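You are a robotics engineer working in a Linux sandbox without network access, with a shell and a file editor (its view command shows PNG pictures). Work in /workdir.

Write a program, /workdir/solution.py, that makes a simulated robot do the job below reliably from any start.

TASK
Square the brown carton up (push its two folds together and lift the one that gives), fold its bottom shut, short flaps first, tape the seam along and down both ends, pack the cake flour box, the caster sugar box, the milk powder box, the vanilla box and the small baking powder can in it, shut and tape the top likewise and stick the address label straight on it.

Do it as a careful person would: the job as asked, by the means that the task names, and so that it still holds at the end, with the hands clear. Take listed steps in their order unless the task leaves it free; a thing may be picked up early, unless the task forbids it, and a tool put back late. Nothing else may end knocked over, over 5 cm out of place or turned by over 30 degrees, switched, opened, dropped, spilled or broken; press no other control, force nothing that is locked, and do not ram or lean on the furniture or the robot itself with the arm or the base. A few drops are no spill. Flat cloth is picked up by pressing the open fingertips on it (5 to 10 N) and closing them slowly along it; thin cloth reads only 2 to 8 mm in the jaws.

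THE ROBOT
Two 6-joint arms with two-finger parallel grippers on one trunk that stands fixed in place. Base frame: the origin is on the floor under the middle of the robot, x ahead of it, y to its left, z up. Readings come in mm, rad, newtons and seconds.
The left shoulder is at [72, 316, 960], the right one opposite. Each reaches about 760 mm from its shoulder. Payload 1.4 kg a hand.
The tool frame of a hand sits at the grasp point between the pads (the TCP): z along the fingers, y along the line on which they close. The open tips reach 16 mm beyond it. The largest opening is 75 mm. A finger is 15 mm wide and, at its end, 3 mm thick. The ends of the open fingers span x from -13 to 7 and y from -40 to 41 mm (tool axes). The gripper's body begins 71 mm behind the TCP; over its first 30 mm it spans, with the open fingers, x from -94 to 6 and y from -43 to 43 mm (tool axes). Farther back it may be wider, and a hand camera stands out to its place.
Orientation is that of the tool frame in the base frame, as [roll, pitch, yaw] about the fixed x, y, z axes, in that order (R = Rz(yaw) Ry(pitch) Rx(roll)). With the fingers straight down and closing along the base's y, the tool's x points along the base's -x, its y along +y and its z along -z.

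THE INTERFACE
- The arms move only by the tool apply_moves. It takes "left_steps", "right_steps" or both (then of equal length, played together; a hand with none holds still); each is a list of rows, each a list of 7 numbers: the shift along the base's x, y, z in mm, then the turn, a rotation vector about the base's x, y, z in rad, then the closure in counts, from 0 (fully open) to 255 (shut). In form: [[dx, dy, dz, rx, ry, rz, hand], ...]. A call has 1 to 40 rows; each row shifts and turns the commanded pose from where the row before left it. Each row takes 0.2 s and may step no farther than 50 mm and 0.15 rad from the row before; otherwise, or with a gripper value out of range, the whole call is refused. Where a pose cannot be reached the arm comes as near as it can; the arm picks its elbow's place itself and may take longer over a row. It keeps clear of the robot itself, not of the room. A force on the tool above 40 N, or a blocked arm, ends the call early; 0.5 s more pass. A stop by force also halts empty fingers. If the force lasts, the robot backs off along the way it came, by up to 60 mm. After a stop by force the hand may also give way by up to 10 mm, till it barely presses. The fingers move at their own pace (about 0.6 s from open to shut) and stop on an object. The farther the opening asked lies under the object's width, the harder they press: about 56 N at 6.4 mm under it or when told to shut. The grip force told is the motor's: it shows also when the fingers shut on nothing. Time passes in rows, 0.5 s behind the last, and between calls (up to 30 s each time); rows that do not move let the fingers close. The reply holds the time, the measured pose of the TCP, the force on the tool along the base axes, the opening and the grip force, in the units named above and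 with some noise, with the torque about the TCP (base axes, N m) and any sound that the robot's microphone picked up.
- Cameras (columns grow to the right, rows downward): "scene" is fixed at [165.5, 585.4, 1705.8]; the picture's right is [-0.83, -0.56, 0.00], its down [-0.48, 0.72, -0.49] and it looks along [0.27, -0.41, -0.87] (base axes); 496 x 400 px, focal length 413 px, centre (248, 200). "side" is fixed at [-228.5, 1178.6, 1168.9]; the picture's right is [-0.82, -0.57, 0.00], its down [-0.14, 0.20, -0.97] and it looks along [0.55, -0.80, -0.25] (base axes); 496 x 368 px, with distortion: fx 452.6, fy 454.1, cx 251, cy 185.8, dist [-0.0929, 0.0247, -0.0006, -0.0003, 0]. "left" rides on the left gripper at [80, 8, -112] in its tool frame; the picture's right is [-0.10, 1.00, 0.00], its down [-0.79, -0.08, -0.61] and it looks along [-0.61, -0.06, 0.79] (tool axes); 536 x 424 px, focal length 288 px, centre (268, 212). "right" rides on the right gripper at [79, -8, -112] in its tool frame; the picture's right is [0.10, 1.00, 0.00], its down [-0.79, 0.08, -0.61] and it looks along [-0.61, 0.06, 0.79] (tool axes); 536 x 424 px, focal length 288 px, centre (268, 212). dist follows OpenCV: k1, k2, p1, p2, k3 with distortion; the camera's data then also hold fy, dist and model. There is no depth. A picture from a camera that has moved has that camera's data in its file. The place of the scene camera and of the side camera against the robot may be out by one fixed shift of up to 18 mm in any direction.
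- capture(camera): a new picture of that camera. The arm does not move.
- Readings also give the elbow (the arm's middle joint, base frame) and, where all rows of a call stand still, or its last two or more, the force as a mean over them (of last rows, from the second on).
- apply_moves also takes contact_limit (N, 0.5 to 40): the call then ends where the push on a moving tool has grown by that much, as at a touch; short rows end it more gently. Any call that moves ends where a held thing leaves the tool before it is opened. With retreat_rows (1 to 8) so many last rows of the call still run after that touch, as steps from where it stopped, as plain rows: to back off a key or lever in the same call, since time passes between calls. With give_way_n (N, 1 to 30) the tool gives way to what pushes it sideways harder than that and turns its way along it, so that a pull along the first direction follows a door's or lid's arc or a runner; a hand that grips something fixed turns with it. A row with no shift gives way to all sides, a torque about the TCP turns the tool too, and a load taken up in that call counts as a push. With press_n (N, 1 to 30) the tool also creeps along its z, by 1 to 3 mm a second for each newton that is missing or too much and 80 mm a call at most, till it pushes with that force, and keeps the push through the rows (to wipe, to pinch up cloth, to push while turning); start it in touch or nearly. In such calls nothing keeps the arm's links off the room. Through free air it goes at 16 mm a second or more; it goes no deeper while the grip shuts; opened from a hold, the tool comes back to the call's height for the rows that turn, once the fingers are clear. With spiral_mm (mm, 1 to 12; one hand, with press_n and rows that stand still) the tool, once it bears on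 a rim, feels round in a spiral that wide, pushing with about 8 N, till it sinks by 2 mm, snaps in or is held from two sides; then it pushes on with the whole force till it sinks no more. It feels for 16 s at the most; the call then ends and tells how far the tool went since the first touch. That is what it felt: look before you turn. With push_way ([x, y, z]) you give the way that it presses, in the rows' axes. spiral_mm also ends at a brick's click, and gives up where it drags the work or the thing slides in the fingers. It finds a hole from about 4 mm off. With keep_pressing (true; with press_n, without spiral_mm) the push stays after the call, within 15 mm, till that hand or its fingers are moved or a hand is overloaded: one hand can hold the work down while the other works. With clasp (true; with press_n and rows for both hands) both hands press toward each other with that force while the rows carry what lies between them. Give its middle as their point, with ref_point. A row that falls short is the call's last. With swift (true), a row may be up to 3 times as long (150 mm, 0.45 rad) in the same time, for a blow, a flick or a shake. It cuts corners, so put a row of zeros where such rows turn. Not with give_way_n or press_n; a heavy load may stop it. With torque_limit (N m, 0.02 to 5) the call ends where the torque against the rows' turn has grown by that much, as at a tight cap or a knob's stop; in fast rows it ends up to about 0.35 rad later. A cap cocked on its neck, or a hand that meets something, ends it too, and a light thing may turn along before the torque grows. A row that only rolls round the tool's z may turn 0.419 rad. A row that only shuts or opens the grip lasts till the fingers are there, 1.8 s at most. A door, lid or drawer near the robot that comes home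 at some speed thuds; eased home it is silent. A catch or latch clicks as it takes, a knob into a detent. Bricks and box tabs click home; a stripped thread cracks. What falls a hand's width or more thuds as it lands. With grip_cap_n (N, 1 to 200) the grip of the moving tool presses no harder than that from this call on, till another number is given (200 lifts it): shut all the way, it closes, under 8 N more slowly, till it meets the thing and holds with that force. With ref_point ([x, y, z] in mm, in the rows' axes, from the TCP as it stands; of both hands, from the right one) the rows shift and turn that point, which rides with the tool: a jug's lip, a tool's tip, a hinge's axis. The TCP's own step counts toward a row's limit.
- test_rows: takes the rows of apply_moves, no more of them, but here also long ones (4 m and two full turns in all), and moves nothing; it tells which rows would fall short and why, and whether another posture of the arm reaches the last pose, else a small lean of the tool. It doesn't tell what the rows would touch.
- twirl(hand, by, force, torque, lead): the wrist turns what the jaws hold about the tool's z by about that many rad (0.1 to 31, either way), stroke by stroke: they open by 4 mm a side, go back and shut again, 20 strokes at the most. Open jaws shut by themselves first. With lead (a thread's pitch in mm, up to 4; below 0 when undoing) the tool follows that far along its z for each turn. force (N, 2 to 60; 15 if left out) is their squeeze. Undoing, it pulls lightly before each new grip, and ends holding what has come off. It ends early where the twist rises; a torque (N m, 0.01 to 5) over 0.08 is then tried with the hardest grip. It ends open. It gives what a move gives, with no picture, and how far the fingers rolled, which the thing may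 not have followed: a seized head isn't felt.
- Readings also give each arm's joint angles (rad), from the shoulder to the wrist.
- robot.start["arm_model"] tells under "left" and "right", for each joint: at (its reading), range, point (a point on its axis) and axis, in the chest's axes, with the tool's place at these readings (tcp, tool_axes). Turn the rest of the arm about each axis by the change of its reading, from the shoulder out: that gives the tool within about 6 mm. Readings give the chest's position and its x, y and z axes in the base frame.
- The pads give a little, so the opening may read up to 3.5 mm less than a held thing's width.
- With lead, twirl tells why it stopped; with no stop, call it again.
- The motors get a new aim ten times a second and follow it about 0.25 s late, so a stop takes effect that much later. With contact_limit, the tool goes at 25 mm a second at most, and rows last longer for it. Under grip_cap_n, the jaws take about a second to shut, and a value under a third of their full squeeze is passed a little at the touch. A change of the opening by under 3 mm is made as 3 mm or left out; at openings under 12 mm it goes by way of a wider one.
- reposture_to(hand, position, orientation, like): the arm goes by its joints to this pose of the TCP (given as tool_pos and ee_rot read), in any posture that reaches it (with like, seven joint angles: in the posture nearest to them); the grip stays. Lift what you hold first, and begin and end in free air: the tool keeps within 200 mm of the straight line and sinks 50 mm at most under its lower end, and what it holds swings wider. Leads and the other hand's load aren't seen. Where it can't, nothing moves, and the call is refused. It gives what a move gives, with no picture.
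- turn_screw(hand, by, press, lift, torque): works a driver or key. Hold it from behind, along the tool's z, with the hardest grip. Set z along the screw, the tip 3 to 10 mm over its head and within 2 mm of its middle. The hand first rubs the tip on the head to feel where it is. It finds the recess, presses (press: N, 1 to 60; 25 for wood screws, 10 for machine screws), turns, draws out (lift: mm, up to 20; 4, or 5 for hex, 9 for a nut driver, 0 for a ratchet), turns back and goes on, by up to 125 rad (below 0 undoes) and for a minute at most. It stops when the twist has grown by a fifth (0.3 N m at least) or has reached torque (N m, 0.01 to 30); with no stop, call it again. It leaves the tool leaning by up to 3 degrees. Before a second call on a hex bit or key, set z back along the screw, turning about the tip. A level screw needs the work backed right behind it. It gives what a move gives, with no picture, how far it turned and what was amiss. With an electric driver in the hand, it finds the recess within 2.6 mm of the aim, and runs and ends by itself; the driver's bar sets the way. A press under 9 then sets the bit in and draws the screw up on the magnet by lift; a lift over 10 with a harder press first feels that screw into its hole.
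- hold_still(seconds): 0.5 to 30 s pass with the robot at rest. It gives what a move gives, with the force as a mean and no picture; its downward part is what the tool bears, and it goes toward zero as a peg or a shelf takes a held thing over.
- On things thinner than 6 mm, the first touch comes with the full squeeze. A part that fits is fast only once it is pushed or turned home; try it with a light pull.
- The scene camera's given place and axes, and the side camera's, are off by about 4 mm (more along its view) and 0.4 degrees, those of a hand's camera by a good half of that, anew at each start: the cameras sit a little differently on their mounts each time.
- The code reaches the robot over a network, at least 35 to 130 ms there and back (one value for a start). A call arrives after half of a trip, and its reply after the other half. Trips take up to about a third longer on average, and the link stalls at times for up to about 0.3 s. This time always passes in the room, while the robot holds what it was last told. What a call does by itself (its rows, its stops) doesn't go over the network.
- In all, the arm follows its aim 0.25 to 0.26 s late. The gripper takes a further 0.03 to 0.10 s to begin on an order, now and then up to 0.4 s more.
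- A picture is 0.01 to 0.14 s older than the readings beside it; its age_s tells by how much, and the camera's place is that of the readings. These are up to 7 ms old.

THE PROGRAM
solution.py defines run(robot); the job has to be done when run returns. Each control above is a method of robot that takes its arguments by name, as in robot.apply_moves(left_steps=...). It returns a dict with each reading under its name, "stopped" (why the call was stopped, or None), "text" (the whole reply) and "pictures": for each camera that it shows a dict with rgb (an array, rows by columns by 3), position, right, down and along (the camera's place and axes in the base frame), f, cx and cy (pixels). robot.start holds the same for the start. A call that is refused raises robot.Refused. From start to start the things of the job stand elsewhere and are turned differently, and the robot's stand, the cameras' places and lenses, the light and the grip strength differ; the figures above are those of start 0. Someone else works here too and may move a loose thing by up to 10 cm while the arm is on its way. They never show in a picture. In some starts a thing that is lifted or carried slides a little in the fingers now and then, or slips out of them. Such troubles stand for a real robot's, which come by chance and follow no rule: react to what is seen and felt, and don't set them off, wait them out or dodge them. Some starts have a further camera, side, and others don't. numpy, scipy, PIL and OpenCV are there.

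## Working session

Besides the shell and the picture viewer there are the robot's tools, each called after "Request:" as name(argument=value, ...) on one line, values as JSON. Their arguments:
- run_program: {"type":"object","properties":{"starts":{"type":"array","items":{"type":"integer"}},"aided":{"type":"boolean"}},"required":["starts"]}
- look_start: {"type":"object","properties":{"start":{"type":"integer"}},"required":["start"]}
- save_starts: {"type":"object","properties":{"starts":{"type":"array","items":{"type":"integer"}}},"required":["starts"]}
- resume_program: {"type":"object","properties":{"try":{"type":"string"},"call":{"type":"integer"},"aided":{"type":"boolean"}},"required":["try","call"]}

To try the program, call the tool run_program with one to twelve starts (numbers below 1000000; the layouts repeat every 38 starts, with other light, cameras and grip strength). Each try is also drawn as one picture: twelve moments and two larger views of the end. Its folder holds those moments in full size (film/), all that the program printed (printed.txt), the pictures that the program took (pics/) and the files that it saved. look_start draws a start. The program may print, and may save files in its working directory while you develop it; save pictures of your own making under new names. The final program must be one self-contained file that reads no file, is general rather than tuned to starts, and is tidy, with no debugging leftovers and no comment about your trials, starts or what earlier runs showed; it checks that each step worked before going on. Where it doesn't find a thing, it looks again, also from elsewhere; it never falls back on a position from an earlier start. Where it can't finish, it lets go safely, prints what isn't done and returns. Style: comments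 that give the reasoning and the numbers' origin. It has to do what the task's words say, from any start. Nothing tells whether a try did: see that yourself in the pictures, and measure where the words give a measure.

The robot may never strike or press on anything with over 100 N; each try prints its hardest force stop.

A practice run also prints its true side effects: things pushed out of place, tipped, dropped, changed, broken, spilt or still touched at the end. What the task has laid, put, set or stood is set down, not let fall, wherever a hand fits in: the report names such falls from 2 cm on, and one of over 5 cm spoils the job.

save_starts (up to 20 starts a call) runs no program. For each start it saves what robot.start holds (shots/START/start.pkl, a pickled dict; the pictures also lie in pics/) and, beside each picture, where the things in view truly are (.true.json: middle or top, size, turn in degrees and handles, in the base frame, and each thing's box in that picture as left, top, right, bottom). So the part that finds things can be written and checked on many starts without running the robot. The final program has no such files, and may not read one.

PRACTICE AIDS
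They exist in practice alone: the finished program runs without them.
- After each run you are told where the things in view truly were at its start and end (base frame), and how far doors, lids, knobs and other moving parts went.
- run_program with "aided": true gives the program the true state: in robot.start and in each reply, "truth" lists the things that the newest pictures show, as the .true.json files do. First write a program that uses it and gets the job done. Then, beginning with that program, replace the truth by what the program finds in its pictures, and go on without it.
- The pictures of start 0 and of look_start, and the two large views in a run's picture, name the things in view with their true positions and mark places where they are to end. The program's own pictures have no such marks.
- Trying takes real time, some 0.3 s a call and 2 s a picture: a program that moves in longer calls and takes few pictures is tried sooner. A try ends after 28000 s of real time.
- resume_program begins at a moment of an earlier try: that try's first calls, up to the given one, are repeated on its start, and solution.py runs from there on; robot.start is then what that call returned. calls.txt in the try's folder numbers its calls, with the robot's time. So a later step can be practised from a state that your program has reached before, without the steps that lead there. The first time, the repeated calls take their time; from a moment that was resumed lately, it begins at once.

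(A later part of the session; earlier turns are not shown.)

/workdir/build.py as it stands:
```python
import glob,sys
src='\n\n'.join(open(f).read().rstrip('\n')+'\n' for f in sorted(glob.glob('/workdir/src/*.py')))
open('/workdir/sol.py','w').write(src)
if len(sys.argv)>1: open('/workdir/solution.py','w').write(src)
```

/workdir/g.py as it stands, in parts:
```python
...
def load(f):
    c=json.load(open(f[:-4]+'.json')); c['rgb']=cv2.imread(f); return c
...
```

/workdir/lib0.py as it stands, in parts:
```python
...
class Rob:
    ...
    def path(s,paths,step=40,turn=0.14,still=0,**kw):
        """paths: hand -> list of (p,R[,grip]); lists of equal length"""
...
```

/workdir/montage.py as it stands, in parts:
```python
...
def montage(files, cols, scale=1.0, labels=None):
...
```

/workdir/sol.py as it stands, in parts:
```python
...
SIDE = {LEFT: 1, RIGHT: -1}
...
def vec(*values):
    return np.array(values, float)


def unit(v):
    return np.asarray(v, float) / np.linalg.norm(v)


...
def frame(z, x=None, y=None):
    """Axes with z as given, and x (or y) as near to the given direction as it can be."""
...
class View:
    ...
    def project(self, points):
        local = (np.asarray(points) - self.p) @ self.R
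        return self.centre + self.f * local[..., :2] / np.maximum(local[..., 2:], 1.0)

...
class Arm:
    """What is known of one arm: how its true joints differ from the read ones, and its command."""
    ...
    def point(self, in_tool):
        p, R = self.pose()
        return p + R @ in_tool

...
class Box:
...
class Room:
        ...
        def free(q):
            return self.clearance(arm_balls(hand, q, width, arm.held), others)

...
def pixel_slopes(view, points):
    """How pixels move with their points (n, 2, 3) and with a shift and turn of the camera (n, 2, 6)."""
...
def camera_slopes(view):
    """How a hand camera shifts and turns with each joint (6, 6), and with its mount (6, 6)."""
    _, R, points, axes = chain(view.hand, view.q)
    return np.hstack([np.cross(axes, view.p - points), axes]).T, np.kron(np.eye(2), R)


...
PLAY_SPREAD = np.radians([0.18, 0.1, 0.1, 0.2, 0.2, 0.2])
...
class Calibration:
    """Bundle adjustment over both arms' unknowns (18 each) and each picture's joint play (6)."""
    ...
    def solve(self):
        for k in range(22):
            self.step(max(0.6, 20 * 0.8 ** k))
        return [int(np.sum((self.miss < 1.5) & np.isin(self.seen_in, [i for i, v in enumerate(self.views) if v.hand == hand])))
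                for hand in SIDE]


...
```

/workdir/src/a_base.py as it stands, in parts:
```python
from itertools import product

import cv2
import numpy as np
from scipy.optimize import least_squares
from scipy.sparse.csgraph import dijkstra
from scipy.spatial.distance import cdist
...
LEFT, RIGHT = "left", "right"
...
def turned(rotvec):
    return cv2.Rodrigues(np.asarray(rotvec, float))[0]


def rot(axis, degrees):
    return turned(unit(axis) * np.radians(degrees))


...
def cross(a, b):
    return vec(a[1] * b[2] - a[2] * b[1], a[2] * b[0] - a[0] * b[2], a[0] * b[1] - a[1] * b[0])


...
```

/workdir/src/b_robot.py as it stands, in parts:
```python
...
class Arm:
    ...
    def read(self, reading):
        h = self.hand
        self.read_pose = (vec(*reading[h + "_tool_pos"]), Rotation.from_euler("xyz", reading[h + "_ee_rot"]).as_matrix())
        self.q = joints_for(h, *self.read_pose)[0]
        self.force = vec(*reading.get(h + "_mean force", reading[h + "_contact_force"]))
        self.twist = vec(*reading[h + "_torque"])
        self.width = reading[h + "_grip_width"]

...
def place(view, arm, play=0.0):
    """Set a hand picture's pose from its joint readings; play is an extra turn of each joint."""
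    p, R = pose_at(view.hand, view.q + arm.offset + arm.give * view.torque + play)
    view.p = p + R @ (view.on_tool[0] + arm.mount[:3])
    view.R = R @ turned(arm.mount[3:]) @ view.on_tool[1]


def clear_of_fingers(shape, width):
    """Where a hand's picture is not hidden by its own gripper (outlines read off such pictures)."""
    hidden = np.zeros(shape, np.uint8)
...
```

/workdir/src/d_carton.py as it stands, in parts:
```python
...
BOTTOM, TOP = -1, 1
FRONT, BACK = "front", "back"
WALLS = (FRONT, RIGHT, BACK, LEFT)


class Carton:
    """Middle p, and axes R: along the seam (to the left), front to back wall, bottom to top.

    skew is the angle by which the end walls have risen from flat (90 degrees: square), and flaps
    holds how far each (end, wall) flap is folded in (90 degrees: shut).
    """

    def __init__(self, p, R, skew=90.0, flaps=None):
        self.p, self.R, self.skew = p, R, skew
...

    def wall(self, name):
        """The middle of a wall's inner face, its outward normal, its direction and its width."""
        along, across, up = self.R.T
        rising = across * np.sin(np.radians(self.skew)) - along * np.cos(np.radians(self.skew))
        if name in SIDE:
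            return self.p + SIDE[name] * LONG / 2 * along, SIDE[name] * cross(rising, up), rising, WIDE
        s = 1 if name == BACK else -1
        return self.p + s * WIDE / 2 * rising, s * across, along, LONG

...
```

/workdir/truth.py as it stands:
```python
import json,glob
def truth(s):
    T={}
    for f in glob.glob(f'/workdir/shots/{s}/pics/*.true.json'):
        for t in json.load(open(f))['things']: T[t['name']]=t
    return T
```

```bash
cd /workdir; cat > ds.py <<'E'
import sys,glob,pickle,os,time,copy
sys.path.insert(0,'/workdir')
import numpy as np
np.set_printoptions(precision=1,suppress=True,linewidth=190)
from sol import *
import truth as _t
STARTS=[0,1,2,4,5,6,10,16,18,29,32,36]
def raw(s,run='067'):
    st=pickle.load(open(f'/workdir/shots/{s%38}/start.pkl','rb'))
    arms={h:Arm(h,st) for h in SIDE}
    views=[pickle.load(open(f,'rb')) for f in sorted(glob.glob(f'/workdir/runs/{run}_start{s}/view_*.pkl'))[:16]]
    return arms,views
def cal(s):
    f=f'/workdir/v/cal{s}.pkl'
    if not os.path.exists(f):
        c=Calibration(*raw(s)); c.solve(); pickle.dump(c,open(f,'wb'))
    return pickle.load(open(f,'rb'))
def tr(s):
    T=_t.truth(s%38); T.update(pickle.load(open(f'/workdir/runs/067_start{s}/touch.pkl','rb'))[1]); return T
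def touches(s,arms):
    o=[]
    for h,z,q,F in pickle.load(open(f'/workdir/runs/067_start{s}/touch.pkl','rb'))[0]:
        if z==-12:
            a=copy.copy(arms[h]); a.q=q; a.push=-5*Z; o.append(min(a.point(vec(x,y,16))[2] for x in (-13,7) for y in (-3,3))-746.7)
    return np.array(o)
def ortho(v,z,x0,x1,y0,y1,res=1.0):
    xs=np.arange(x1,x0,-res); ys=np.arange(y1,y0,-res); P=np.stack([*np.meshgrid(xs,ys,indexing='ij'),np.full((len(xs),len(ys)),z)],-1)
    uv=v.project(P).astype(np.float32); im=cv2.remap(v.rgb,uv[...,0],uv[...,1],cv2.INTER_CUBIC); ok=cv2.remap(v.free.astype(np.uint8),uv[...,0],uv[...,1],cv2.INTER_NEAREST)>0
    ok&=((P-v.p)@v.R[:,2])>0
    return im*ok[...,None],ok
def save(ims,cols,scale=1,f='/workdir/v/a.png'):
    from montage import montage
    cv2.imwrite(f,montage([np.ascontiguousarray(i[...,::-1]) for i in ims],cols,scale))
E
cat > t18.py <<'E'
from ds import *
for s in STARTS:
    t=time.time(); c=cal(s); P=c.points; good=np.bincount(c.seen,c.miss<1,len(P))>=3; P=P[good]
    tab=P[(P[:,2]<752)]; h=np.histogram(tab[:,2],np.arange(720,753,3))[0]
    print(s,'%.1fs'%(time.time()-t),len(P),h,touches(s,c.arms))
E
python3 t18.py
```

```text
0 5.6s 206 [0 0 0 0 0 0 0 2 0 8] [-3.3  0.6 -3.2 -0.9]
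1 7.4s 153 [0 0 1 3 2 0 0 0 5 7] [-4.8 -0.4 -4.3 -1.2]
2 8.7s 180 [0 0 1 1 1 0 1 2 1 0] [-1.3  0.9 -1.   1.2]
4 9.5s 171 [0 0 1 8 0 4 5 2 4 7] [-3.7  1.4 -3.8  0.7]
5 8.3s 205 [0 0 0 0 0 3 1 1 4 3] [-1.6 -0.9 -1.5 -0.7]
6 9.1s 248 [ 0  0  4  4  2  4  1  1 12  4] [-3.1 -2.4 -3.1 -2.1]
10 9.5s 211 [0 0 0 0 0 3 5 3 5 3] [-3.7 -0.8 -3.9 -0.7]
16 5.3s 72 [1 1 7 4 3 1 1 1 3 1] [-5.1  2.  -4.7  1.8]
18 7.4s 134 [1 0 0 4 3 2 2 2 2 3] [-1.6  0.4 -1.2  0.9]
29 9.6s 142 [0 0 0 1 0 0 2 1 4 0] [-0.8  5.2 -0.4  5.7]
32 7.5s 264 [ 0  2  2  3  1  4  1  3 11  5] [-6.1 -0.3 -5.8]
36 10.1s 151 [0 1 0 1 0 3 2 2 4 7] [0.1 3.1 1.  2.7]
```

```bash
cd /workdir; cat > t19.py <<'E'
from ds import *
ims=[]
for s in (4,16,29):
    c=cal(s); 
    for i in (8,9,10,11): ims.append(ortho(c.views[i],749,200,680,-250,280,1.3)[0])
save(ims,4)
E
python3 t19.py
```

```text
(no output)
```

View /workdir/v/a.png

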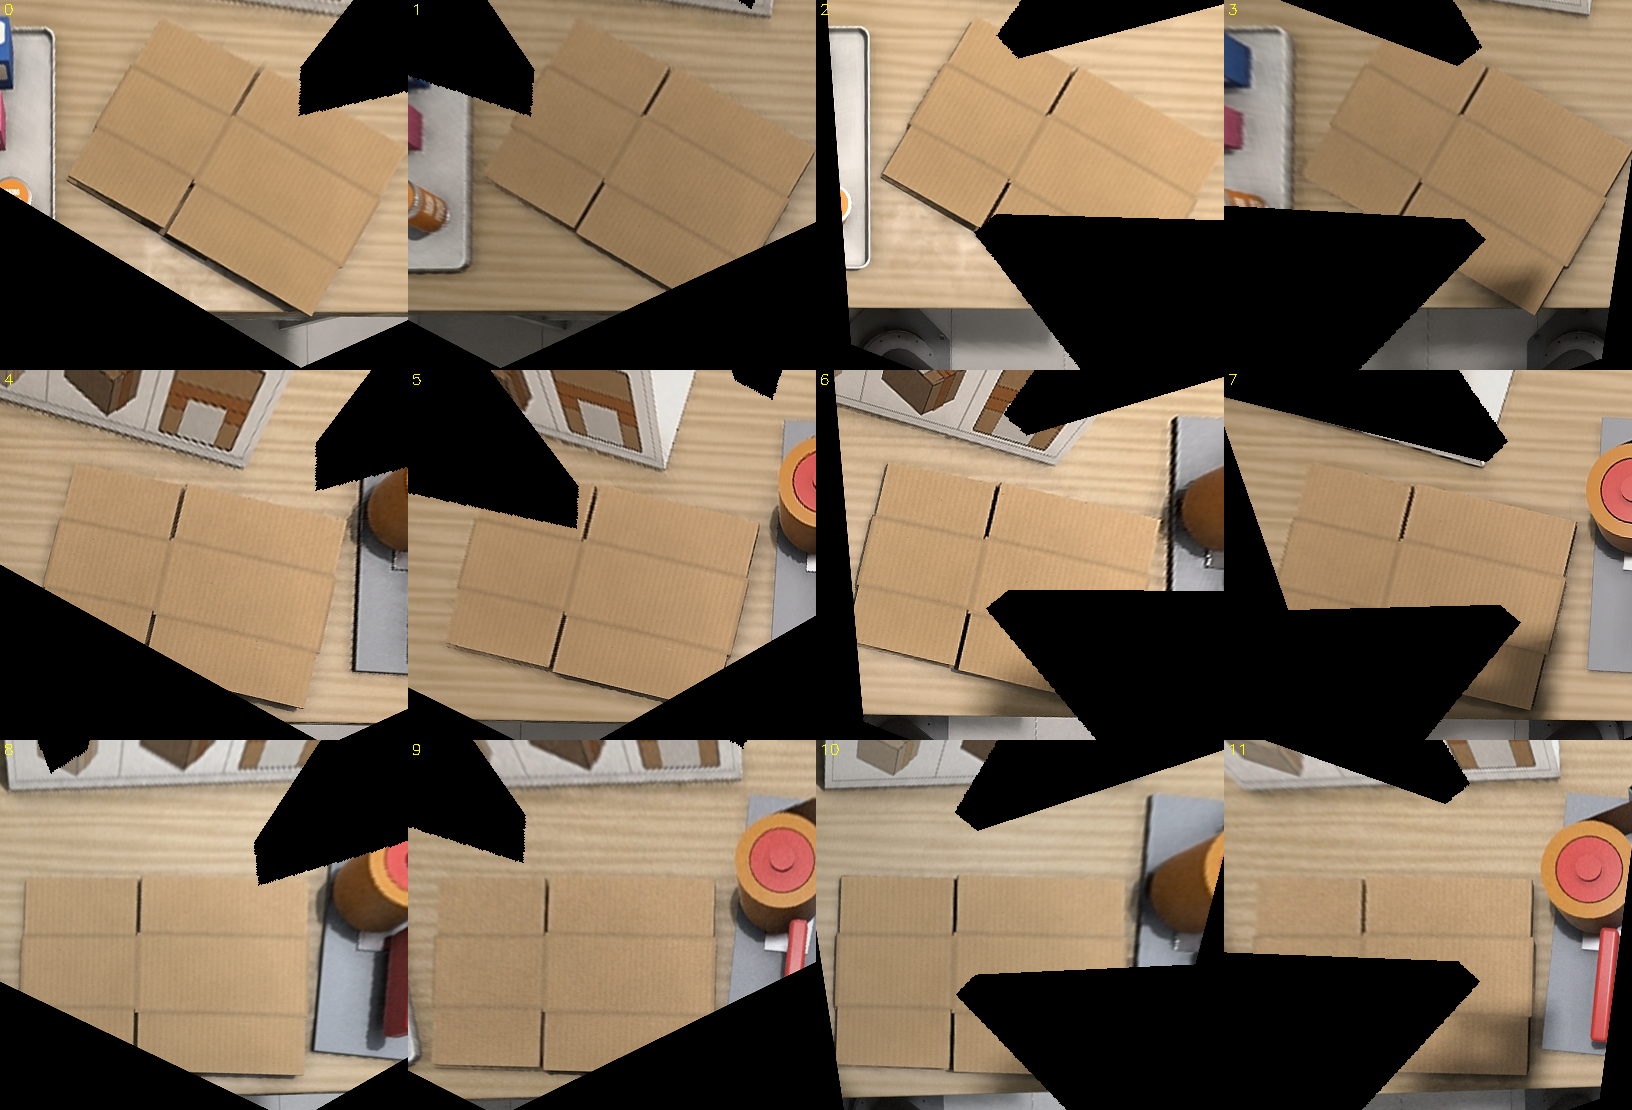

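```bash
cd /workdir; cat > t19.py <<'E'
from ds import *
c=cal(6); d=cal(18)
U=lambda v:v.rgb[::-1,::-1][130:]
save([U(c.views[3]),U(c.views[13]),U(c.views[4]),U(c.views[2]),U(d.views[5]),U(d.views[14])],2,1.6)
E
python3 t19.py
```

```text
(no output)
```

View /workdir/v/a.png

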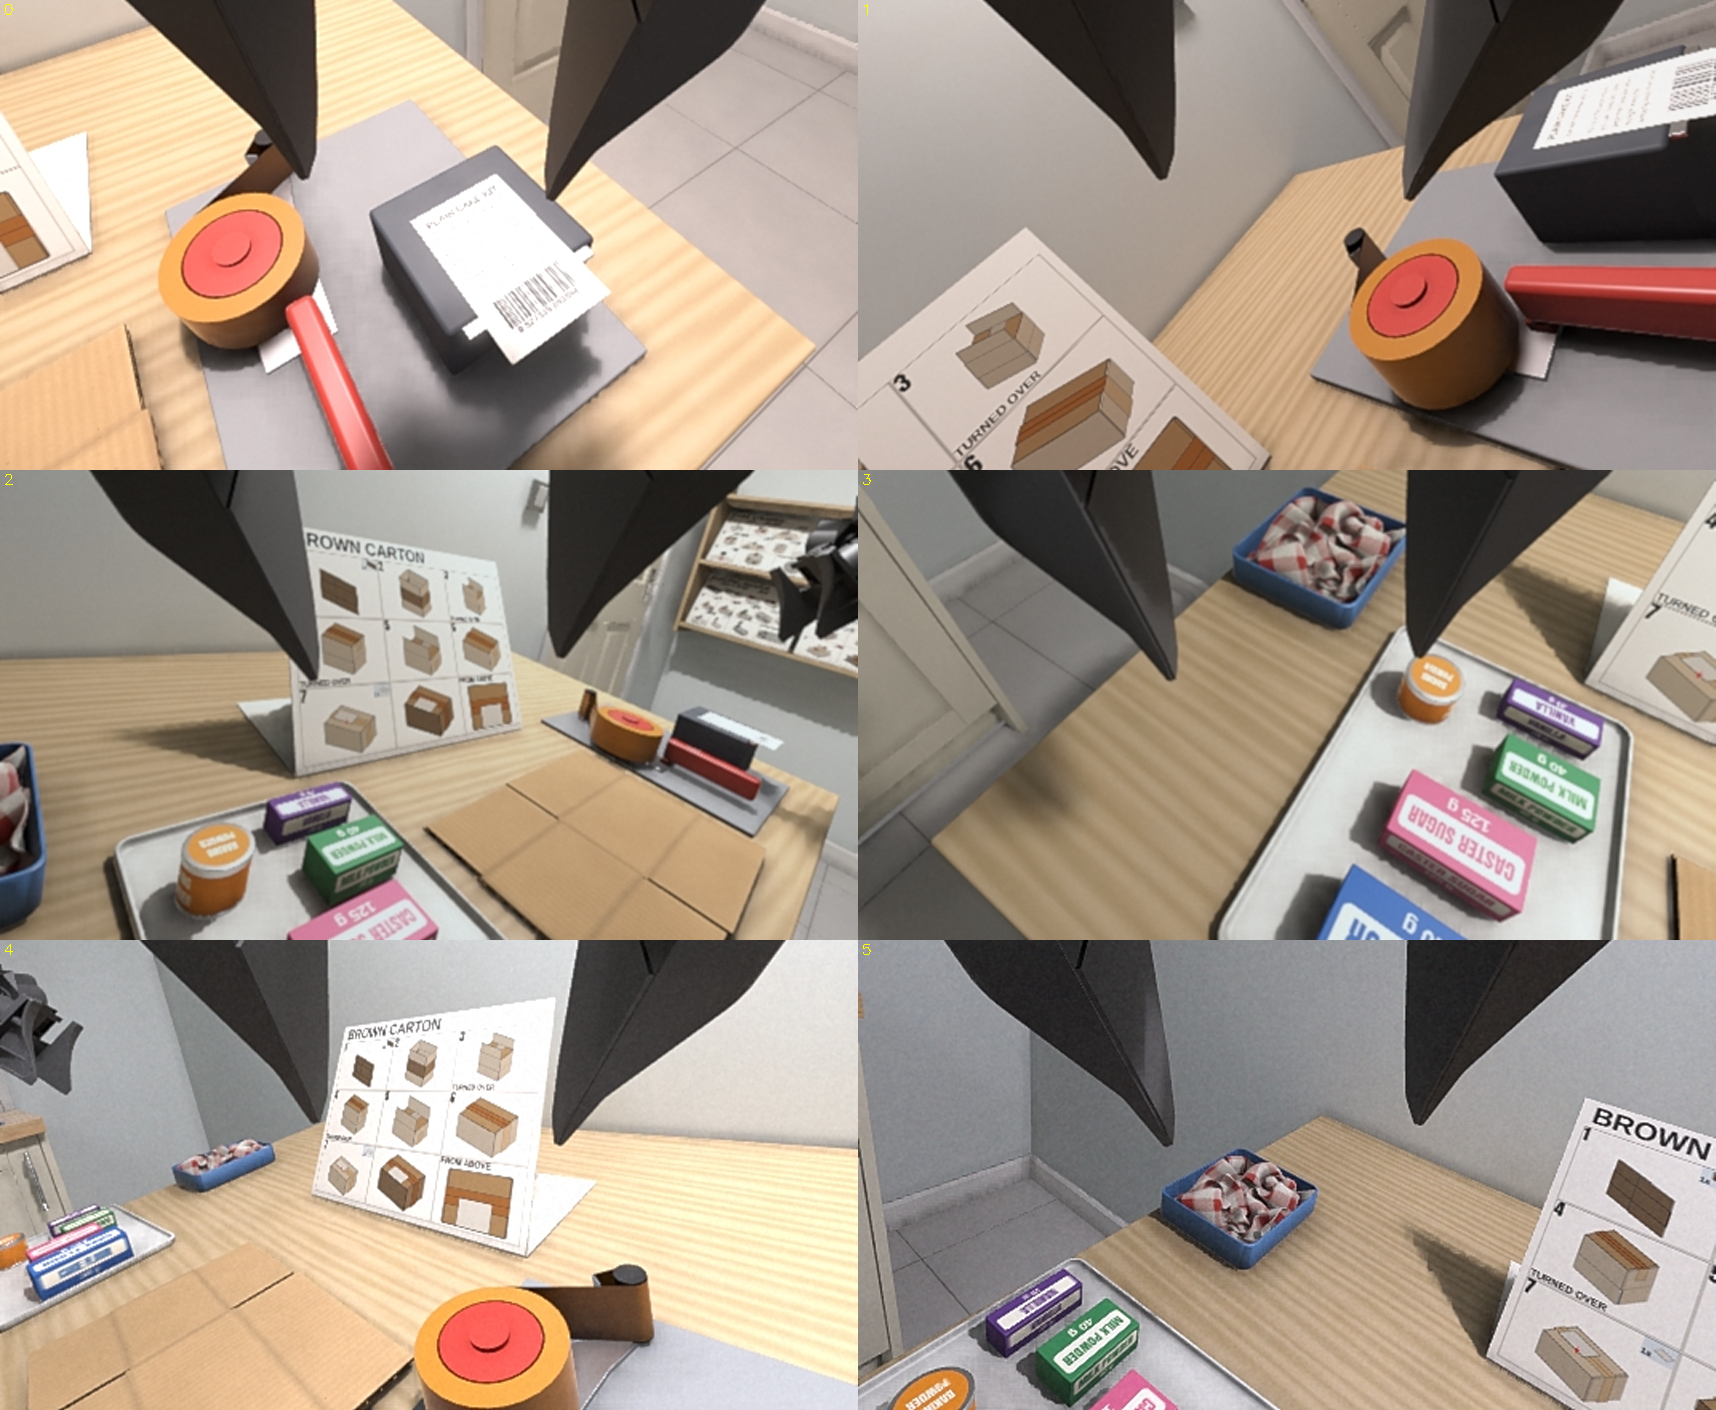

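```bash
cd /workdir; cat > src/c_sight.py <<'E'
# ----------------------------------------------------------------------------------------------
# Seeing: a thing of known shape is laid over the pictures so that its edges fall on theirs.
# ----------------------------------------------------------------------------------------------
# The twelve edges of a unit cube: their ends, and the normals of the two faces that meet there.
CUBE_FACES = np.array([[a * u, b * v] for u, v in ((Y, Z), (Z, X), (X, Y)) for a, b in product((-1, 1), repeat=2)])
CUBE_ENDS = np.array([[(u + v + s * cross(u, v)) / 2 for s in (-1, 1)] for u, v in CUBE_FACES])


def box_edges(boxes):
    return (np.vstack([box.p + (CUBE_ENDS * box.size) @ box.R.T for box in boxes] + [np.zeros((0, 2, 3))]),
            np.vstack([CUBE_FACES @ box.R.T for box in boxes] + [np.zeros((0, 2, 3))]))


def ring_edges(middle, radius, facing):
    """A level circle as 24 edges; facing is 1 for a top's rim and -1 for a foot's."""
    angles = np.radians(np.arange(0, 361, 15))
    out = np.column_stack([np.cos(angles), np.sin(angles), 0 * angles])
    rim = middle + 1.006 * radius * out
    return np.stack([rim[:-1], rim[1:]], 1), np.stack([(out[:-1] + out[1:]) / 2, np.tile(facing * Z, (24, 1))], 1)


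class Thing:
    """A rigid thing. In its own axes: boxes and rings that show as edges, and boxes for its bulk."""

    def __init__(self, p, R, parts=(), rings=(), bulk=None):
        self.p, self.R, self.parts, self.bulk = p, R, parts, bulk or parts
        self.own_edges = [np.vstack(rows) for rows in zip(box_edges(parts), *(ring_edges(*ring) for ring in rings))]

    def at(self, p, R):
        other = copy(self)
        other.p, other.R = p, R
        return other

    def changed(self, by):
        """Shifted by the first three figures (mm) and turned by the next three (degrees)."""
        return self.at(self.p + by[:3], turned(np.radians(by[3:6])) @ self.R)

    def placed(self, boxes):
        return [Box(self.p + self.R @ box.p, self.R @ box.R, box.size) for box in boxes]

    def boxes(self):
        return self.placed(self.bulk)

    def solids(self):
        return self.placed(self.parts)

    def edges(self):
        return self.p + self.own_edges[0] @ self.R.T, self.own_edges[1] @ self.R.T


def crossed(starts, ends, boxes):
    """Which of the straight lines from starts to ends touch one of the boxes."""
    if not boxes:
        return np.zeros(len(starts), bool)
    axes, half = np.array([box.R for box in boxes]), np.array([box.size for box in boxes])[:, None] / 2
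    start, way = (starts - np.array([box.p for box in boxes])[:, None]) @ axes, (ends - starts) @ axes + 1e-9
    low, high = (-half - start) / way, (half - start) / way
    enter, leave = np.minimum(low, high).max(2), np.maximum(low, high).min(2)
    return ((enter < leave) & (leave > 0) & (enter < 1)).any(0)


class Spots:
    """Points along a thing's edges, step mm apart, but for edges that lie flush with another face."""

    def __init__(self, thing, step=8.0, only=None):
        ends, faces = thing.edges()
        counts = np.round(np.linalg.norm(ends[:, 1] - ends[:, 0], axis=1) / step + 0.05).astype(int)
        counts = np.maximum(counts, np.linalg.norm(ends[:, 1] - ends[:, 0], axis=1) > 5)
        if only is not None:
            counts *= np.isin(np.arange(len(counts)), only)
        edge = np.repeat(np.arange(len(counts)), counts)
        share = (np.arange(len(edge)) - (np.cumsum(counts) - counts)[edge] + 0.5) / counts[edge]
        points, self.solids = ends[edge, 0] + share[:, None] * (ends[edge, 1] - ends[edge, 0]), thing.solids()
        beyond = [points + 1.2 * faces[edge, k] - 0.6 * faces[edge, 1 - k] for k in (0, 1)]
        kept = ~(crossed(beyond[0], beyond[0], self.solids) | crossed(beyond[1], beyond[1], self.solids))
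        self.edge, self.share, self.points, self.faces = edge[kept], share[kept, None], points[kept], faces[edge[kept]]
        self.along = ends[self.edge, 1] - ends[self.edge, 0]
        self.along /= np.linalg.norm(self.along, axis=1, keepdims=True)

    def on(self, thing):
        """The same points, on the thing as changed."""
        ends = thing.edges()[0][self.edge]
        return ends[:, 0] + self.share * (ends[:, 1] - ends[:, 0])

    def unhidden(self, view, others):
        facing = np.einsum("nki,ni->nk", self.faces, view.p - self.points).max(1) > 0
        return facing & ~crossed(self.points + 0.4 * self.faces.sum(1), view.p, self.solids + others)

    def seen(self, view, others):
        """The numbers of the points that a picture shows, their pixels, and the edges' normals there."""
        pixels = view.project(self.points)
        which = np.flatnonzero(view.shows(pixels) & self.unhidden(view, others))
        along = view.project(self.points[which] + self.along[which]) - pixels[which]
        return which, pixels[which], along[:, ::-1] * [-1, 1] / (np.linalg.norm(along, axis=1, keepdims=True) + 1e-9)


def edge_strength(gradients, normals):
    """How clear an edge with these normals is (0 to 1); the table's grain makes about 0.02 a pixel."""
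    x, y = normals[..., :1], normals[..., 1:]
    across, along = gradients[..., :3] * x + gradients[..., 3:] * y, gradients[..., 3:] * x - gradients[..., :3] * y
    steep = np.maximum(np.linalg.norm(across, axis=-1) - 1.5 * np.linalg.norm(along, axis=-1), 0)
    return steep / (steep + 0.035)


def nearest_edges(view, pixels, normals, reach):
    """For each pixel, how far along its normal the likeliest edge within about reach lies, and its strength."""
    offsets = np.arange(-np.ceil(2 * reach) - 1, np.ceil(2 * reach) + 1.1, 0.5 if reach < 2 else 1)
    lines, along = pixels[:, None] + offsets[:, None] * normals[:, None], normals[:, None, ::-1] * [-1, 1]
    strength = edge_strength(sum(view.gradients_at(lines + k * along) for k in (-2, 0, 2)) / 3, normals[:, None])
    before, here, after = strength[:, :-2], strength[:, 1:-1], strength[:, 2:]
    peaks = here * (here >= before) * (here > after)
    best = np.arange(len(pixels)), (peaks * np.exp(-0.5 * (offsets[1:-1] / reach) ** 2)).argmax(1)
    between_steps = (after - before)[best] / np.maximum(2 * (2 * here - before - after)[best], 1e-6)
    return offsets[1:-1][best[1]] + np.clip(between_steps, -0.5, 0.5) * (offsets[1] - offsets[0]), peaks[best]


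def support(thing, views, others, only=None, reach=1.2):
    """The summed strength of the pictures' edges that lie on the thing's, and the number of points seen."""
    spots, total, count = Spots(thing, only=only), 0.0, 0
    for view in views:
        _, pixels, normals = spots.seen(view, others)
        if len(pixels):
            offset, strength = nearest_edges(view, pixels, normals, reach)
            total, count = total + strength @ np.exp(-0.5 * (offset / reach) ** 2), count + len(pixels)
    return total, count


def edge_equations(thing, free, views, others, reach):
    """Normal matrix and gradient of the edges' misfit, over the thing's free figures and the cameras' poses."""
    spots, count = Spots(thing), int(free.sum())
    slopes = np.stack([spots.on(thing.changed(0.1 * one)) - spots.points for one in np.eye(len(free))[free]], 2) / 0.1
    matrix, gradient = np.zeros((count + 6 * len(views),) * 2), np.zeros(count + 6 * len(views))
    for i, view in enumerate(views):
        which, pixels, normals = spots.seen(view, others)
        if len(which):
            offset, strength = nearest_edges(view, pixels, normals, reach)
            by_point, by_camera = (np.einsum("nk,nki->ni", normals, s) for s in pixel_slopes(view, spots.points[which]))
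            rows = np.hstack([np.einsum("ni,nij->nj", by_point, slopes[which]), by_camera])
            weight = strength / (1 + (offset / reach) ** 2) / reach ** 2
            mine = np.r_[:count, count + 6 * i:count + 6 * i + 6]
            matrix[np.ix_(mine, mine)] += rows.T * weight @ rows
            gradient[mine] -= rows.T @ (weight * offset)
    return matrix, gradient


def fitted(thing, spread, views, others, reaches=(4, 3, 3, 2, 2, 1.5, 1.2, 1, 1)):
    """The thing moved onto the edges, and the pictures' poses with the play that this shows.

    spread tells by how much each of the thing's figures may be off.
    """
    spread = np.asarray(spread, float)
    free, views = spread > 0, [copy(view) for view in views]
    stiffness = block_diag(np.diag(spread[free] ** -2), *(np.linalg.inv(view.doubt) for view in views))
    moved, count = np.zeros(len(stiffness)), int(free.sum())
    for reach in reaches:
        matrix, gradient = edge_equations(thing, free, views, others, reach)
        step = -np.linalg.solve(matrix + stiffness, gradient + stiffness @ moved)
        moved += step
        thing = thing.changed(np.eye(len(free))[free].T @ step[:count])
        for view, own in zip(views, step[count:].reshape(-1, 6)):
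            view.p, view.R = view.p + own[:3], turned(own[3:]) @ view.R
    return thing, views


def likeliest(thing, views, others, shifts, turns, count=4):
    """The best few of all places that a thing takes by these shifts and turns (degrees) about the upright."""
    scores = np.zeros((len(turns), len(shifts)))
    for k, turn in enumerate(turns):
        spots = Spots(thing.changed(vec(0, 0, 0, 0, 0, turn)), 14.0)
        for view in views:
            which = spots.unhidden(view, others)
            points = spots.points[which] + shifts[:, None]
            middle = spots.points[which] + shifts.mean(0)
            along = view.project(middle + spots.along[which]) - view.project(middle)
            scores[k] += view.near_edges(view.project(points), np.arctan2(along[:, 1], along[:, 0])).sum(1)
    found = []
    for _ in range(count):
        k, j = np.unravel_index(scores.argmax(), scores.shape)
        found.append(thing.changed(np.r_[shifts[j], 0, 0, turns[k]]))
        scores[np.ix_(np.abs(turns - turns[k]) < 7, np.linalg.norm(shifts - shifts[j], axis=1) < 14)] = -np.inf
    return found


def grid(ahead, across, step):
    """Level shifts of up to so many mm ahead or back, and to either side."""
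    return np.array(list(product(*(step * np.arange(-int(far / step), int(far / step) + 1) for far in (ahead, across)), [0.0])))


def found(thing, spread, views, others, shifts, turns, count=4):
    """The best fit from among the likeliest places, and how well it is borne out (0 to 1)."""
    best = thing, 0.0, -np.inf
    for guess in likeliest(thing, views, others, shifts, np.asarray(turns, float), count):
        guess, corrected = fitted(guess, spread, views, others)
        total, seen = support(guess, corrected, others)
        # Chance gives an edge a strength of about 0.2, so only what is over that speaks for a place.
        if total - 0.2 * seen > best[2]:
            best = guess, total / (seen + 10), total - 0.2 * seen
    return best[:2]
E
python3 - <<'E'
import re
s=open('/workdir/src/a_base.py').read()
s=s.replace("from itertools import product\n","from copy import copy\nfrom functools import cached_property\nfrom itertools import product\n").replace("from scipy.optimize import least_squares\n","from scipy.linalg import block_diag\nfrom scipy.optimize import least_squares\n")
s+='''
    def shows(self, pixels):
        u, v = np.moveaxis(np.round(pixels).astype(int), -1, 0)
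        rows, columns = self.free.shape
        return (u > 2) & (u < columns - 3) & (v > 2) & self.free[np.clip(v, 0, rows - 1), np.clip(u, 0, columns - 1)]

    @cached_property
    def gradients(self):
        """Slopes to the right and downward, of log brightness and two colour contrasts: free of the exposure."""
        logs = np.log(cv2.GaussianBlur(self.rgb.astype(np.float32), (0, 0), 0.6) + 20)
        planes = logs @ np.float32([[1 / 3, 1, 0], [1 / 3, -1, 1], [1 / 3, 0, -1]])
        return [cv2.Scharr(planes, -1, *way, scale=1 / 32) * self.free[..., None] for way in ((1, 0), (0, 1))]

    def gradients_at(self, pixels):
        return np.concatenate([cv2.remap(g, np.float32(pixels), None, cv2.INTER_LINEAR) for g in self.gradients], -1)

    @cached_property
    def edge_maps(self):
        """For eight directions, at half size: the strongest such edge within 4 pixels, less what is usual there."""
        maps, gradients = [], np.concatenate([cv2.blur(g, (2, 2)) for g in self.gradients], -1)
        for angle in np.arange(8) * np.pi / 8:
            near = cv2.dilate(edge_strength(gradients, np.float32([-np.sin(angle), np.cos(angle)])), np.ones((6, 6)))
            near = cv2.GaussianBlur(near, (0, 0), 1.5)[::2, ::2]
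            maps.append(np.pad((near - cv2.blur(near, (21, 21))) * self.free[::2, ::2], 1))
        return np.array(maps)

    def near_edges(self, pixels, directions):
        u, v = np.moveaxis(np.clip(pixels / 2 + 1.5, 0, vec(*self.edge_maps.shape[:0:-1]) - 1).astype(int), -1, 0)
        return self.edge_maps[np.round(directions * 8 / np.pi).astype(int) % 8, v, u]
'''
open('/workdir/src/a_base.py','w').write(s)
s=open('/workdir/src/d_carton.py').read()
s=s.replace("class Carton:","class Carton(Thing):")
s=s.replace('''    def wall(self, name):''','''    def changed(self, by):
        """As for any thing; further figures change the skew and then the flaps' angles."""
        by = np.pad(by, (0, 15 - len(by)))
        return Carton(self.p + by[:3], turned(np.radians(by[3:6])) @ self.R, self.skew + by[6],
                      {key: self.flaps[key] + more for key, more in zip(FLAPS, by[7:])})

    def wall(self, name):''')
s=s.replace("WALLS = (FRONT, RIGHT, BACK, LEFT)\n","WALLS = (FRONT, RIGHT, BACK, LEFT)\nFLAPS = list(product((BOTTOM, TOP), WALLS))\n")
s+='''
    solids = boxes

    def edges(self):
        return box_edges(self.boxes())
'''
open('/workdir/src/d_carton.py','w').write(s)
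s=open('/workdir/src/b_robot.py').read()
s=s.replace('''    view.R = R @ turned(arm.mount[3:]) @ view.on_tool[1]
''','''    view.R = R @ turned(arm.mount[3:]) @ view.on_tool[1]
    # How far the camera may yet be shifted and turned: by the joints' play, and by 1 mm and 0.1 degrees more.
    by_play = camera_slopes(view)[0] * PLAY_SPREAD
    view.doubt = by_play @ by_play.T + np.diag(np.repeat([1, np.radians(0.1)], 3) ** 2)
''')
open('/workdir/src/b_robot.py','w').write(s)
E
python3 build.py; rm v/cal*.pkl
cat >> ds.py <<'E'
def draw(v,things,others=[],scale=1,crop=None):
    im=cv2.resize(v.rgb,None,fx=scale,fy=scale,interpolation=cv2.INTER_CUBIC)
    for t in things:
        w,px,n=Spots(t,5).seen(v,others)
        if len(w):
            off,st=nearest_edges(v,px,n,1.2); q=st*np.exp(-.5*(off/1.2)**2)
            for p,k in zip(px,q): cv2.circle(im,tuple(int(x) for x in (p+.5)*scale),1,(0,255,0) if k>.3 else (255,0,0),-1)
    return im[:int(300*scale)][::-1,::-1]
def flat(x,y,yaw):
    # middle of the flat carton; yaw of its bottom-to-top axis
    u=rot(Z,yaw)@X; R=np.column_stack([cross(Z,u),Z,u]); return Carton(vec(x,y,743.5+75*np.sin(np.radians(2))),R,2.0)
def az(v): return np.degrees(np.arctan2(v[1],v[0]))
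E
cat > t20.py <<'E'
from ds import *
ims=[]
for s in STARTS:
    c=cal(s); T=tr(s); t=time.time(); V=[c.views[i] for i in (8,9,10,11,6,7)]
    k,q=found(flat(450,20,0),[10,10,2,0,0,5],V,[],grid(160,200,8),np.arange(-36,37,3))
    f=k.wall(FRONT)[0]; t0=_t.truth(s)['brown carton']
    print(s,'%.1fs q %.2f'%(time.time()-t,q),vec(*t0['centre'])+1.75*Z-f,'yaw %.1f'%(t0['yaw']+90-az(k.R[:,2])))
    if len(ims)<6: ims.append(draw(V[len(ims)%4],[k],scale=1.5))
save(ims,2)
E
python3 t20.py
```

```text
Traceback (most recent call last):
  File "/workdir/t20.py", line 6, in <module>
    f=k.wall(FRONT)[0]; t0=_t.truth(s)['brown carton']
                           ^^
NameError: name '_t' is not defined. Did you mean: 't'?
```

View /workdir/v/a.png

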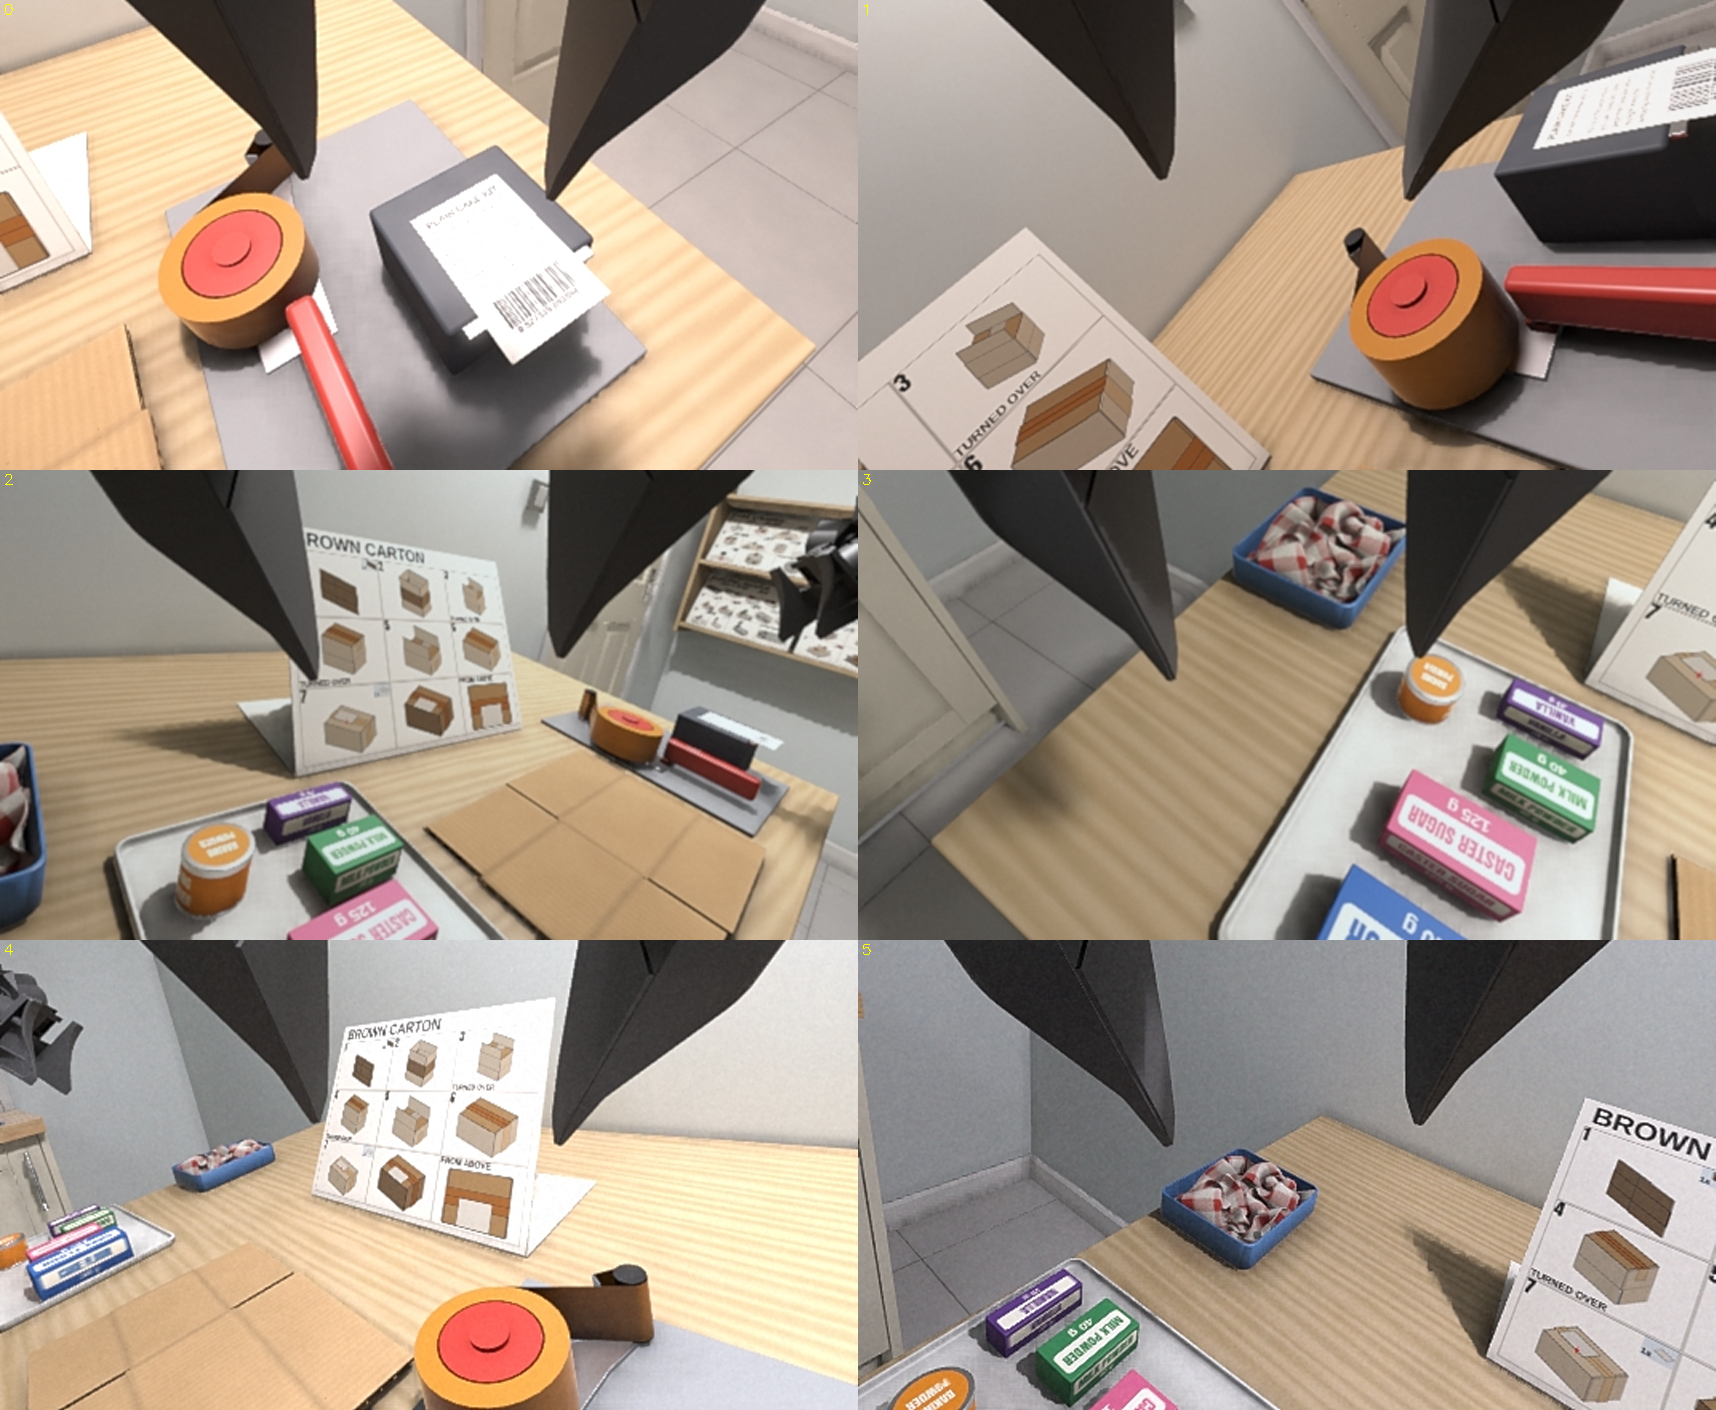

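```bash
cd /workdir; sed -i 's/import truth as _t/import truth as TT/; s/_t\.truth/TT.truth/' ds.py t20.py; python3 t20.py
```

```text
0 3.4s q 0.61 [-9.4  9.7  1.6] yaw 1.3
1 3.4s q 0.56 [-0.8  8.5  3.4] yaw 1.3
2 3.7s q 0.54 [9.2 2.6 1. ] yaw 0.5
4 3.7s q 0.58 [ 5.2 -2.2  2.4] yaw 0.2
5 3.8s q 0.58 [ 2.8 -6.1  2.7] yaw -0.9
6 3.7s q 0.53 [ 7.9 -5.8  3.4] yaw -0.9
10 3.7s q 0.61 [ 2.3 -6.5  3.4] yaw -1.0
16 3.6s q 0.60 [9.2 5.3 2.5] yaw 0.6
18 3.6s q 0.52 [ 3.7 -1.   0.3] yaw -1.8
29 3.9s q 0.55 [ 20.  -11.1  -1.3] yaw -1.4
32 3.8s q 0.61 [-1.8  8.3  5.9] yaw 1.1
36 3.9s q 0.61 [19.2  6.2 -2.5] yaw 1.4
```

```bash
cd /workdir; cat > t21.py <<'E'
from ds import *
I=np.eye(3)
def block(p,yaw,size): return Thing(vec(*p),rot(Z,yaw),[Box(0*Z,I,size)])
H={}
for s in STARTS:
    c=cal(s); T=TT.truth(s); out=[]
    th={n:(block(t['centre'],t['yaw'],t['size']) if 'box' in n else Thing(vec(*t['centre']),I,rings=[(20*Z,25,1),(-20*Z,25,-1)],bulk=[Box(0*Z,I,(46,46,40))])) for n,t in T.items() if n.endswith(('box','can'))}
    for n,k in th.items():
        V=[v for v in c.views if v.shows(v.project(k.p)) and np.linalg.norm(v.p-k.p)<520]
        o=[b for m,j in th.items() if m!=n for b in j.boxes()]
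        f,q=found(k,[10,10,3,0,0,5*('box' in n)],V,o,grid(24,24,6),[0],2); out.append('%s %.2f/%d'%(k.p-f.p,q,len(V)))
        sz=k.bulk[0].size; P=f.p+(np.random.default_rng(0).uniform(-.42,.42,(300,3))*sz)@f.R.T
        for v in V:
            px=v.project(P); px=px[v.shows(px)].round().astype(int); hsv=cv2.cvtColor(v.rgb,cv2.COLOR_RGB2HSV)[px[:,1],px[:,0]].astype(float)
            hsv=hsv[hsv[:,1]>np.percentile(hsv[:,1],60)]; H.setdefault(n,[]).append([(np.degrees(np.angle(np.exp(1j*np.radians(2*hsv[:,0])).mean())))%360,np.median(hsv[:,1]),np.median(hsv[:,2])])
    print(s,*out)
for n,h in H.items(): print(n,np.percentile(h,(0,5,50,95,100),0).T.tolist().__repr__()[:0],*np.percentile(h,(0,5,50,95,100),0).T)
E
python3 t21.py
```

```text
0 [-14.8  23.   -1.1] 0.45/1 [-16.9  11.4   4. ] 0.61/2 [-17.6  10.3   6.8] 0.64/3 [-15.1  12.7   5.1] 0.59/4 [-12.9  12.2   0.3] 0.42/3
1 [-13.1   5.    6.1] 0.67/2 [-11.3   6.3   5.1] 0.68/3 [-7.8  5.8  2.6] 0.67/2 [-7.4  5.3  3.8] 0.53/1 [-7.3  7.1  2.6] 0.42/4
2 [4.  2.9 7.1] 0.76/5 [5.  2.5 3.9] 0.69/4 [5.3 2.  3.6] 0.63/1 [11.5  1.4  0.8] 0.52/1 [6.  0.6 2.5] 0.44/2
4 [ 2.2 -1.7  8.2] 0.71/3 [ 2.7 -2.2  5.9] 0.75/3 [ 2.4 -2.7  6.4] 0.71/3 [ 5.2 -2.5  3.6] 0.71/3 [ 4.1 -0.3  5.4] 0.62/3
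5 [  6.3 -12.7   5.3] 0.69/2 [  6.9 -10.1   5.1] 0.72/3 [  8.1 -10.4   5.3] 0.60/2 [ 9.3 -7.2  3.8] 0.63/4 [ 5.7 -7.7  2.6] 0.47/4
6 [10.1 -8.7  2.6] 0.62/2 [ 7.2 -5.8  7.6] 0.70/4 [ 5.2 -5.6  8.7] 0.65/5 [ 4.4 -6.4  9.3] 0.62/4 [10.7 -8.8  1.2] 0.39/3
10 [ 6.6 -9.1  6.6] 0.63/2 [ 2.6 -7.1  7.2] 0.71/3 [ 3.2 -6.8  8. ] 0.70/5 [ 5.4 -5.8  6.4] 0.65/3 [ 3.4 -4.5  7.2] 0.56/5
16 [24. 24.  0.] 0.00/0 [ 1.  -0.3  3.4] 0.62/3 [2.1 1.5 5. ] 0.73/3 [2.7 1.1 4.7] 0.74/2 [2.8 1.5 3.8] 0.47/4
18 [9.7 0.6 3.8] 0.64/1 [13.2  0.5  1.3] 0.70/2 [13.8 -1.   5.2] 0.71/4 [16.  -0.4  4. ] 0.70/3 [19.3  2.2 -1.9] 0.44/2
29 [ 22.7 -15.1   4.6] 0.70/2 [ 26.2 -13.    1.6] 0.70/3 [ 27.1 -11.    2.4] 0.68/4 [28.  -7.8  0.4] 0.67/2 [23.9 -9.3  2.6] 0.54/3
32 [-9.4  6.3  6.9] 0.59/3 [-7.4  8.7  8.9] 0.68/3 [-4.9 11.4  4.1] 0.53/3 [-4.  12.6  7.6] 0.54/3 [-3.4 13.4  3.3] 0.45/2
36 [12.2  4.2  5.2] 0.74/5 [12.6  3.7  3. ] 0.72/4 [13.4  5.2  0.7] 0.59/2 [24. 24.  0.] 0.00/0 [11.9 -1.9  3.5] 0.47/4
cake flour box  [217.8 217.9 218.6 220.3 220.8] [122.  132.7 153.5 171.3 173. ] [ 96.  142.2 186.8 215.3 218. ]
caster sugar box  [336.4 336.7 341.1 344.2 344.4] [ 62.   91.4 121.  135.  137. ] [188.  194.2 213.5 245.3 253. ]
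milk powder box  [125.3 128.9 135.1 142.2 142.3] [ 74.   82.6 110.  125.8 132. ] [120.  122.9 136.  161.2 173. ]
vanilla box  [260.6 265.7 274.  281.7 284.2] [ 45.   59.3 100.8 120.7 125. ] [ 79.   95.1 134.2 155.1 169.5]
small baking powder can  [25.7 25.9 29.6 31.8 33.2] [110.  133.8 179.  199.3 204. ] [110.5 154.7 224.  249.3 253. ]
```

```bash
cd /workdir; cat > t22.py <<'E'
from ds import *
ims=[]
for s in STARTS:
    c=cal(s); P=c.points[np.bincount(c.seen,c.miss<1,len(c.points))>=2]; P=P[(P[:,2]>800)&(P[:,0]>540)&(np.abs(P[:,1])<400)]
    rng=np.random.default_rng(0); best=[]
    for _ in range(200):
        a,b,d=P[rng.choice(len(P),3,replace=False)]; n=unit(cross(b-a,d-a)); k=np.abs((P-a)@n)<3
        if k.sum()>len(best): best=P[k]
    m=best.mean(0); n=np.linalg.svd(best-m)[2][2]; n*=np.sign(-n[0]); R=frame(n,y=Z); L=(best-m)@R
    foot=m-R[:,1]*(m[2]-740)/R[2,1]
    print(s,len(best),len(P),'lean %.1f yaw %.1f'%(np.degrees(np.arcsin(n[2])),az(-n)),foot,L.min(0)[:2],L.max(0)[:2])
    if s in (4,6,18):
      for i in (4,5):
        v=c.views[i]; us,ws=np.meshgrid(np.arange(-250,250,1.),np.arange(380,-40,-1.)); Q=foot+us[...,None]*R[:,0]+ws[...,None]*R[:,1]; uv=v.project(Q).astype(np.float32)
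        im=cv2.remap(v.rgb,uv,None,cv2.INTER_CUBIC); im[::50,::4]=(255,0,0); im[::4,::50]=(255,0,0); ims.append(im)
save(ims,3)
E
python3 t22.py
```

```text
0 205 267 lean 30.4 yaw 6.2 [760.5  81.1 740. ] [-170.5 -127.2] [251.3  96.7]
1 204 242 lean 31.0 yaw -2.9 [552.  111.2 740. ] [-174.7 -133.9] [191.7  91.7]
2 207 244 lean 30.6 yaw -2.2 [594.6 -26.9 740. ] [-203.  -120.8] [216.3 112.4]
4 162 200 lean 31.0 yaw -9.1 [711.9  34.  740. ] [-191.3 -108.6] [228.8 109.9]
5 227 278 lean 30.7 yaw 1.9 [664.   89.4 740. ] [-175.  -125.1] [245.8 101. ]
6 250 296 lean 30.7 yaw -1.5 [639.7  51.8 740. ] [-180.8 -115.2] [244.1 106.6]
10 182 244 lean 31.1 yaw -9.8 [752.1  88.7 740. ] [-207.3 -111.4] [212.6 108.8]
16 75 101 lean 31.0 yaw -16.7 [632.9 166.4 740. ] [-198.3 -113. ] [197.5 104.1]
18 161 186 lean 30.7 yaw 1.3 [604.3  40.2 740. ] [-157.  -124.6] [226.3  94.9]
29 184 234 lean 30.8 yaw 1.3 [630.1  83.9 740. ] [-181.7 -114.3] [204.3 113.2]
32 228 281 lean 31.0 yaw -0.2 [710.2  50.1 740. ] [-169.1 -120.5] [222.7  96.1]
36 168 191 lean 30.3 yaw 6.9 [600.1  80.4 740. ] [-165.3 -117.1] [249.6 114.9]/workdir/sol.py:31: RuntimeWarning: invalid value encountered in divide
  return np.asarray(v, float) / np.linalg.norm(v)
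```

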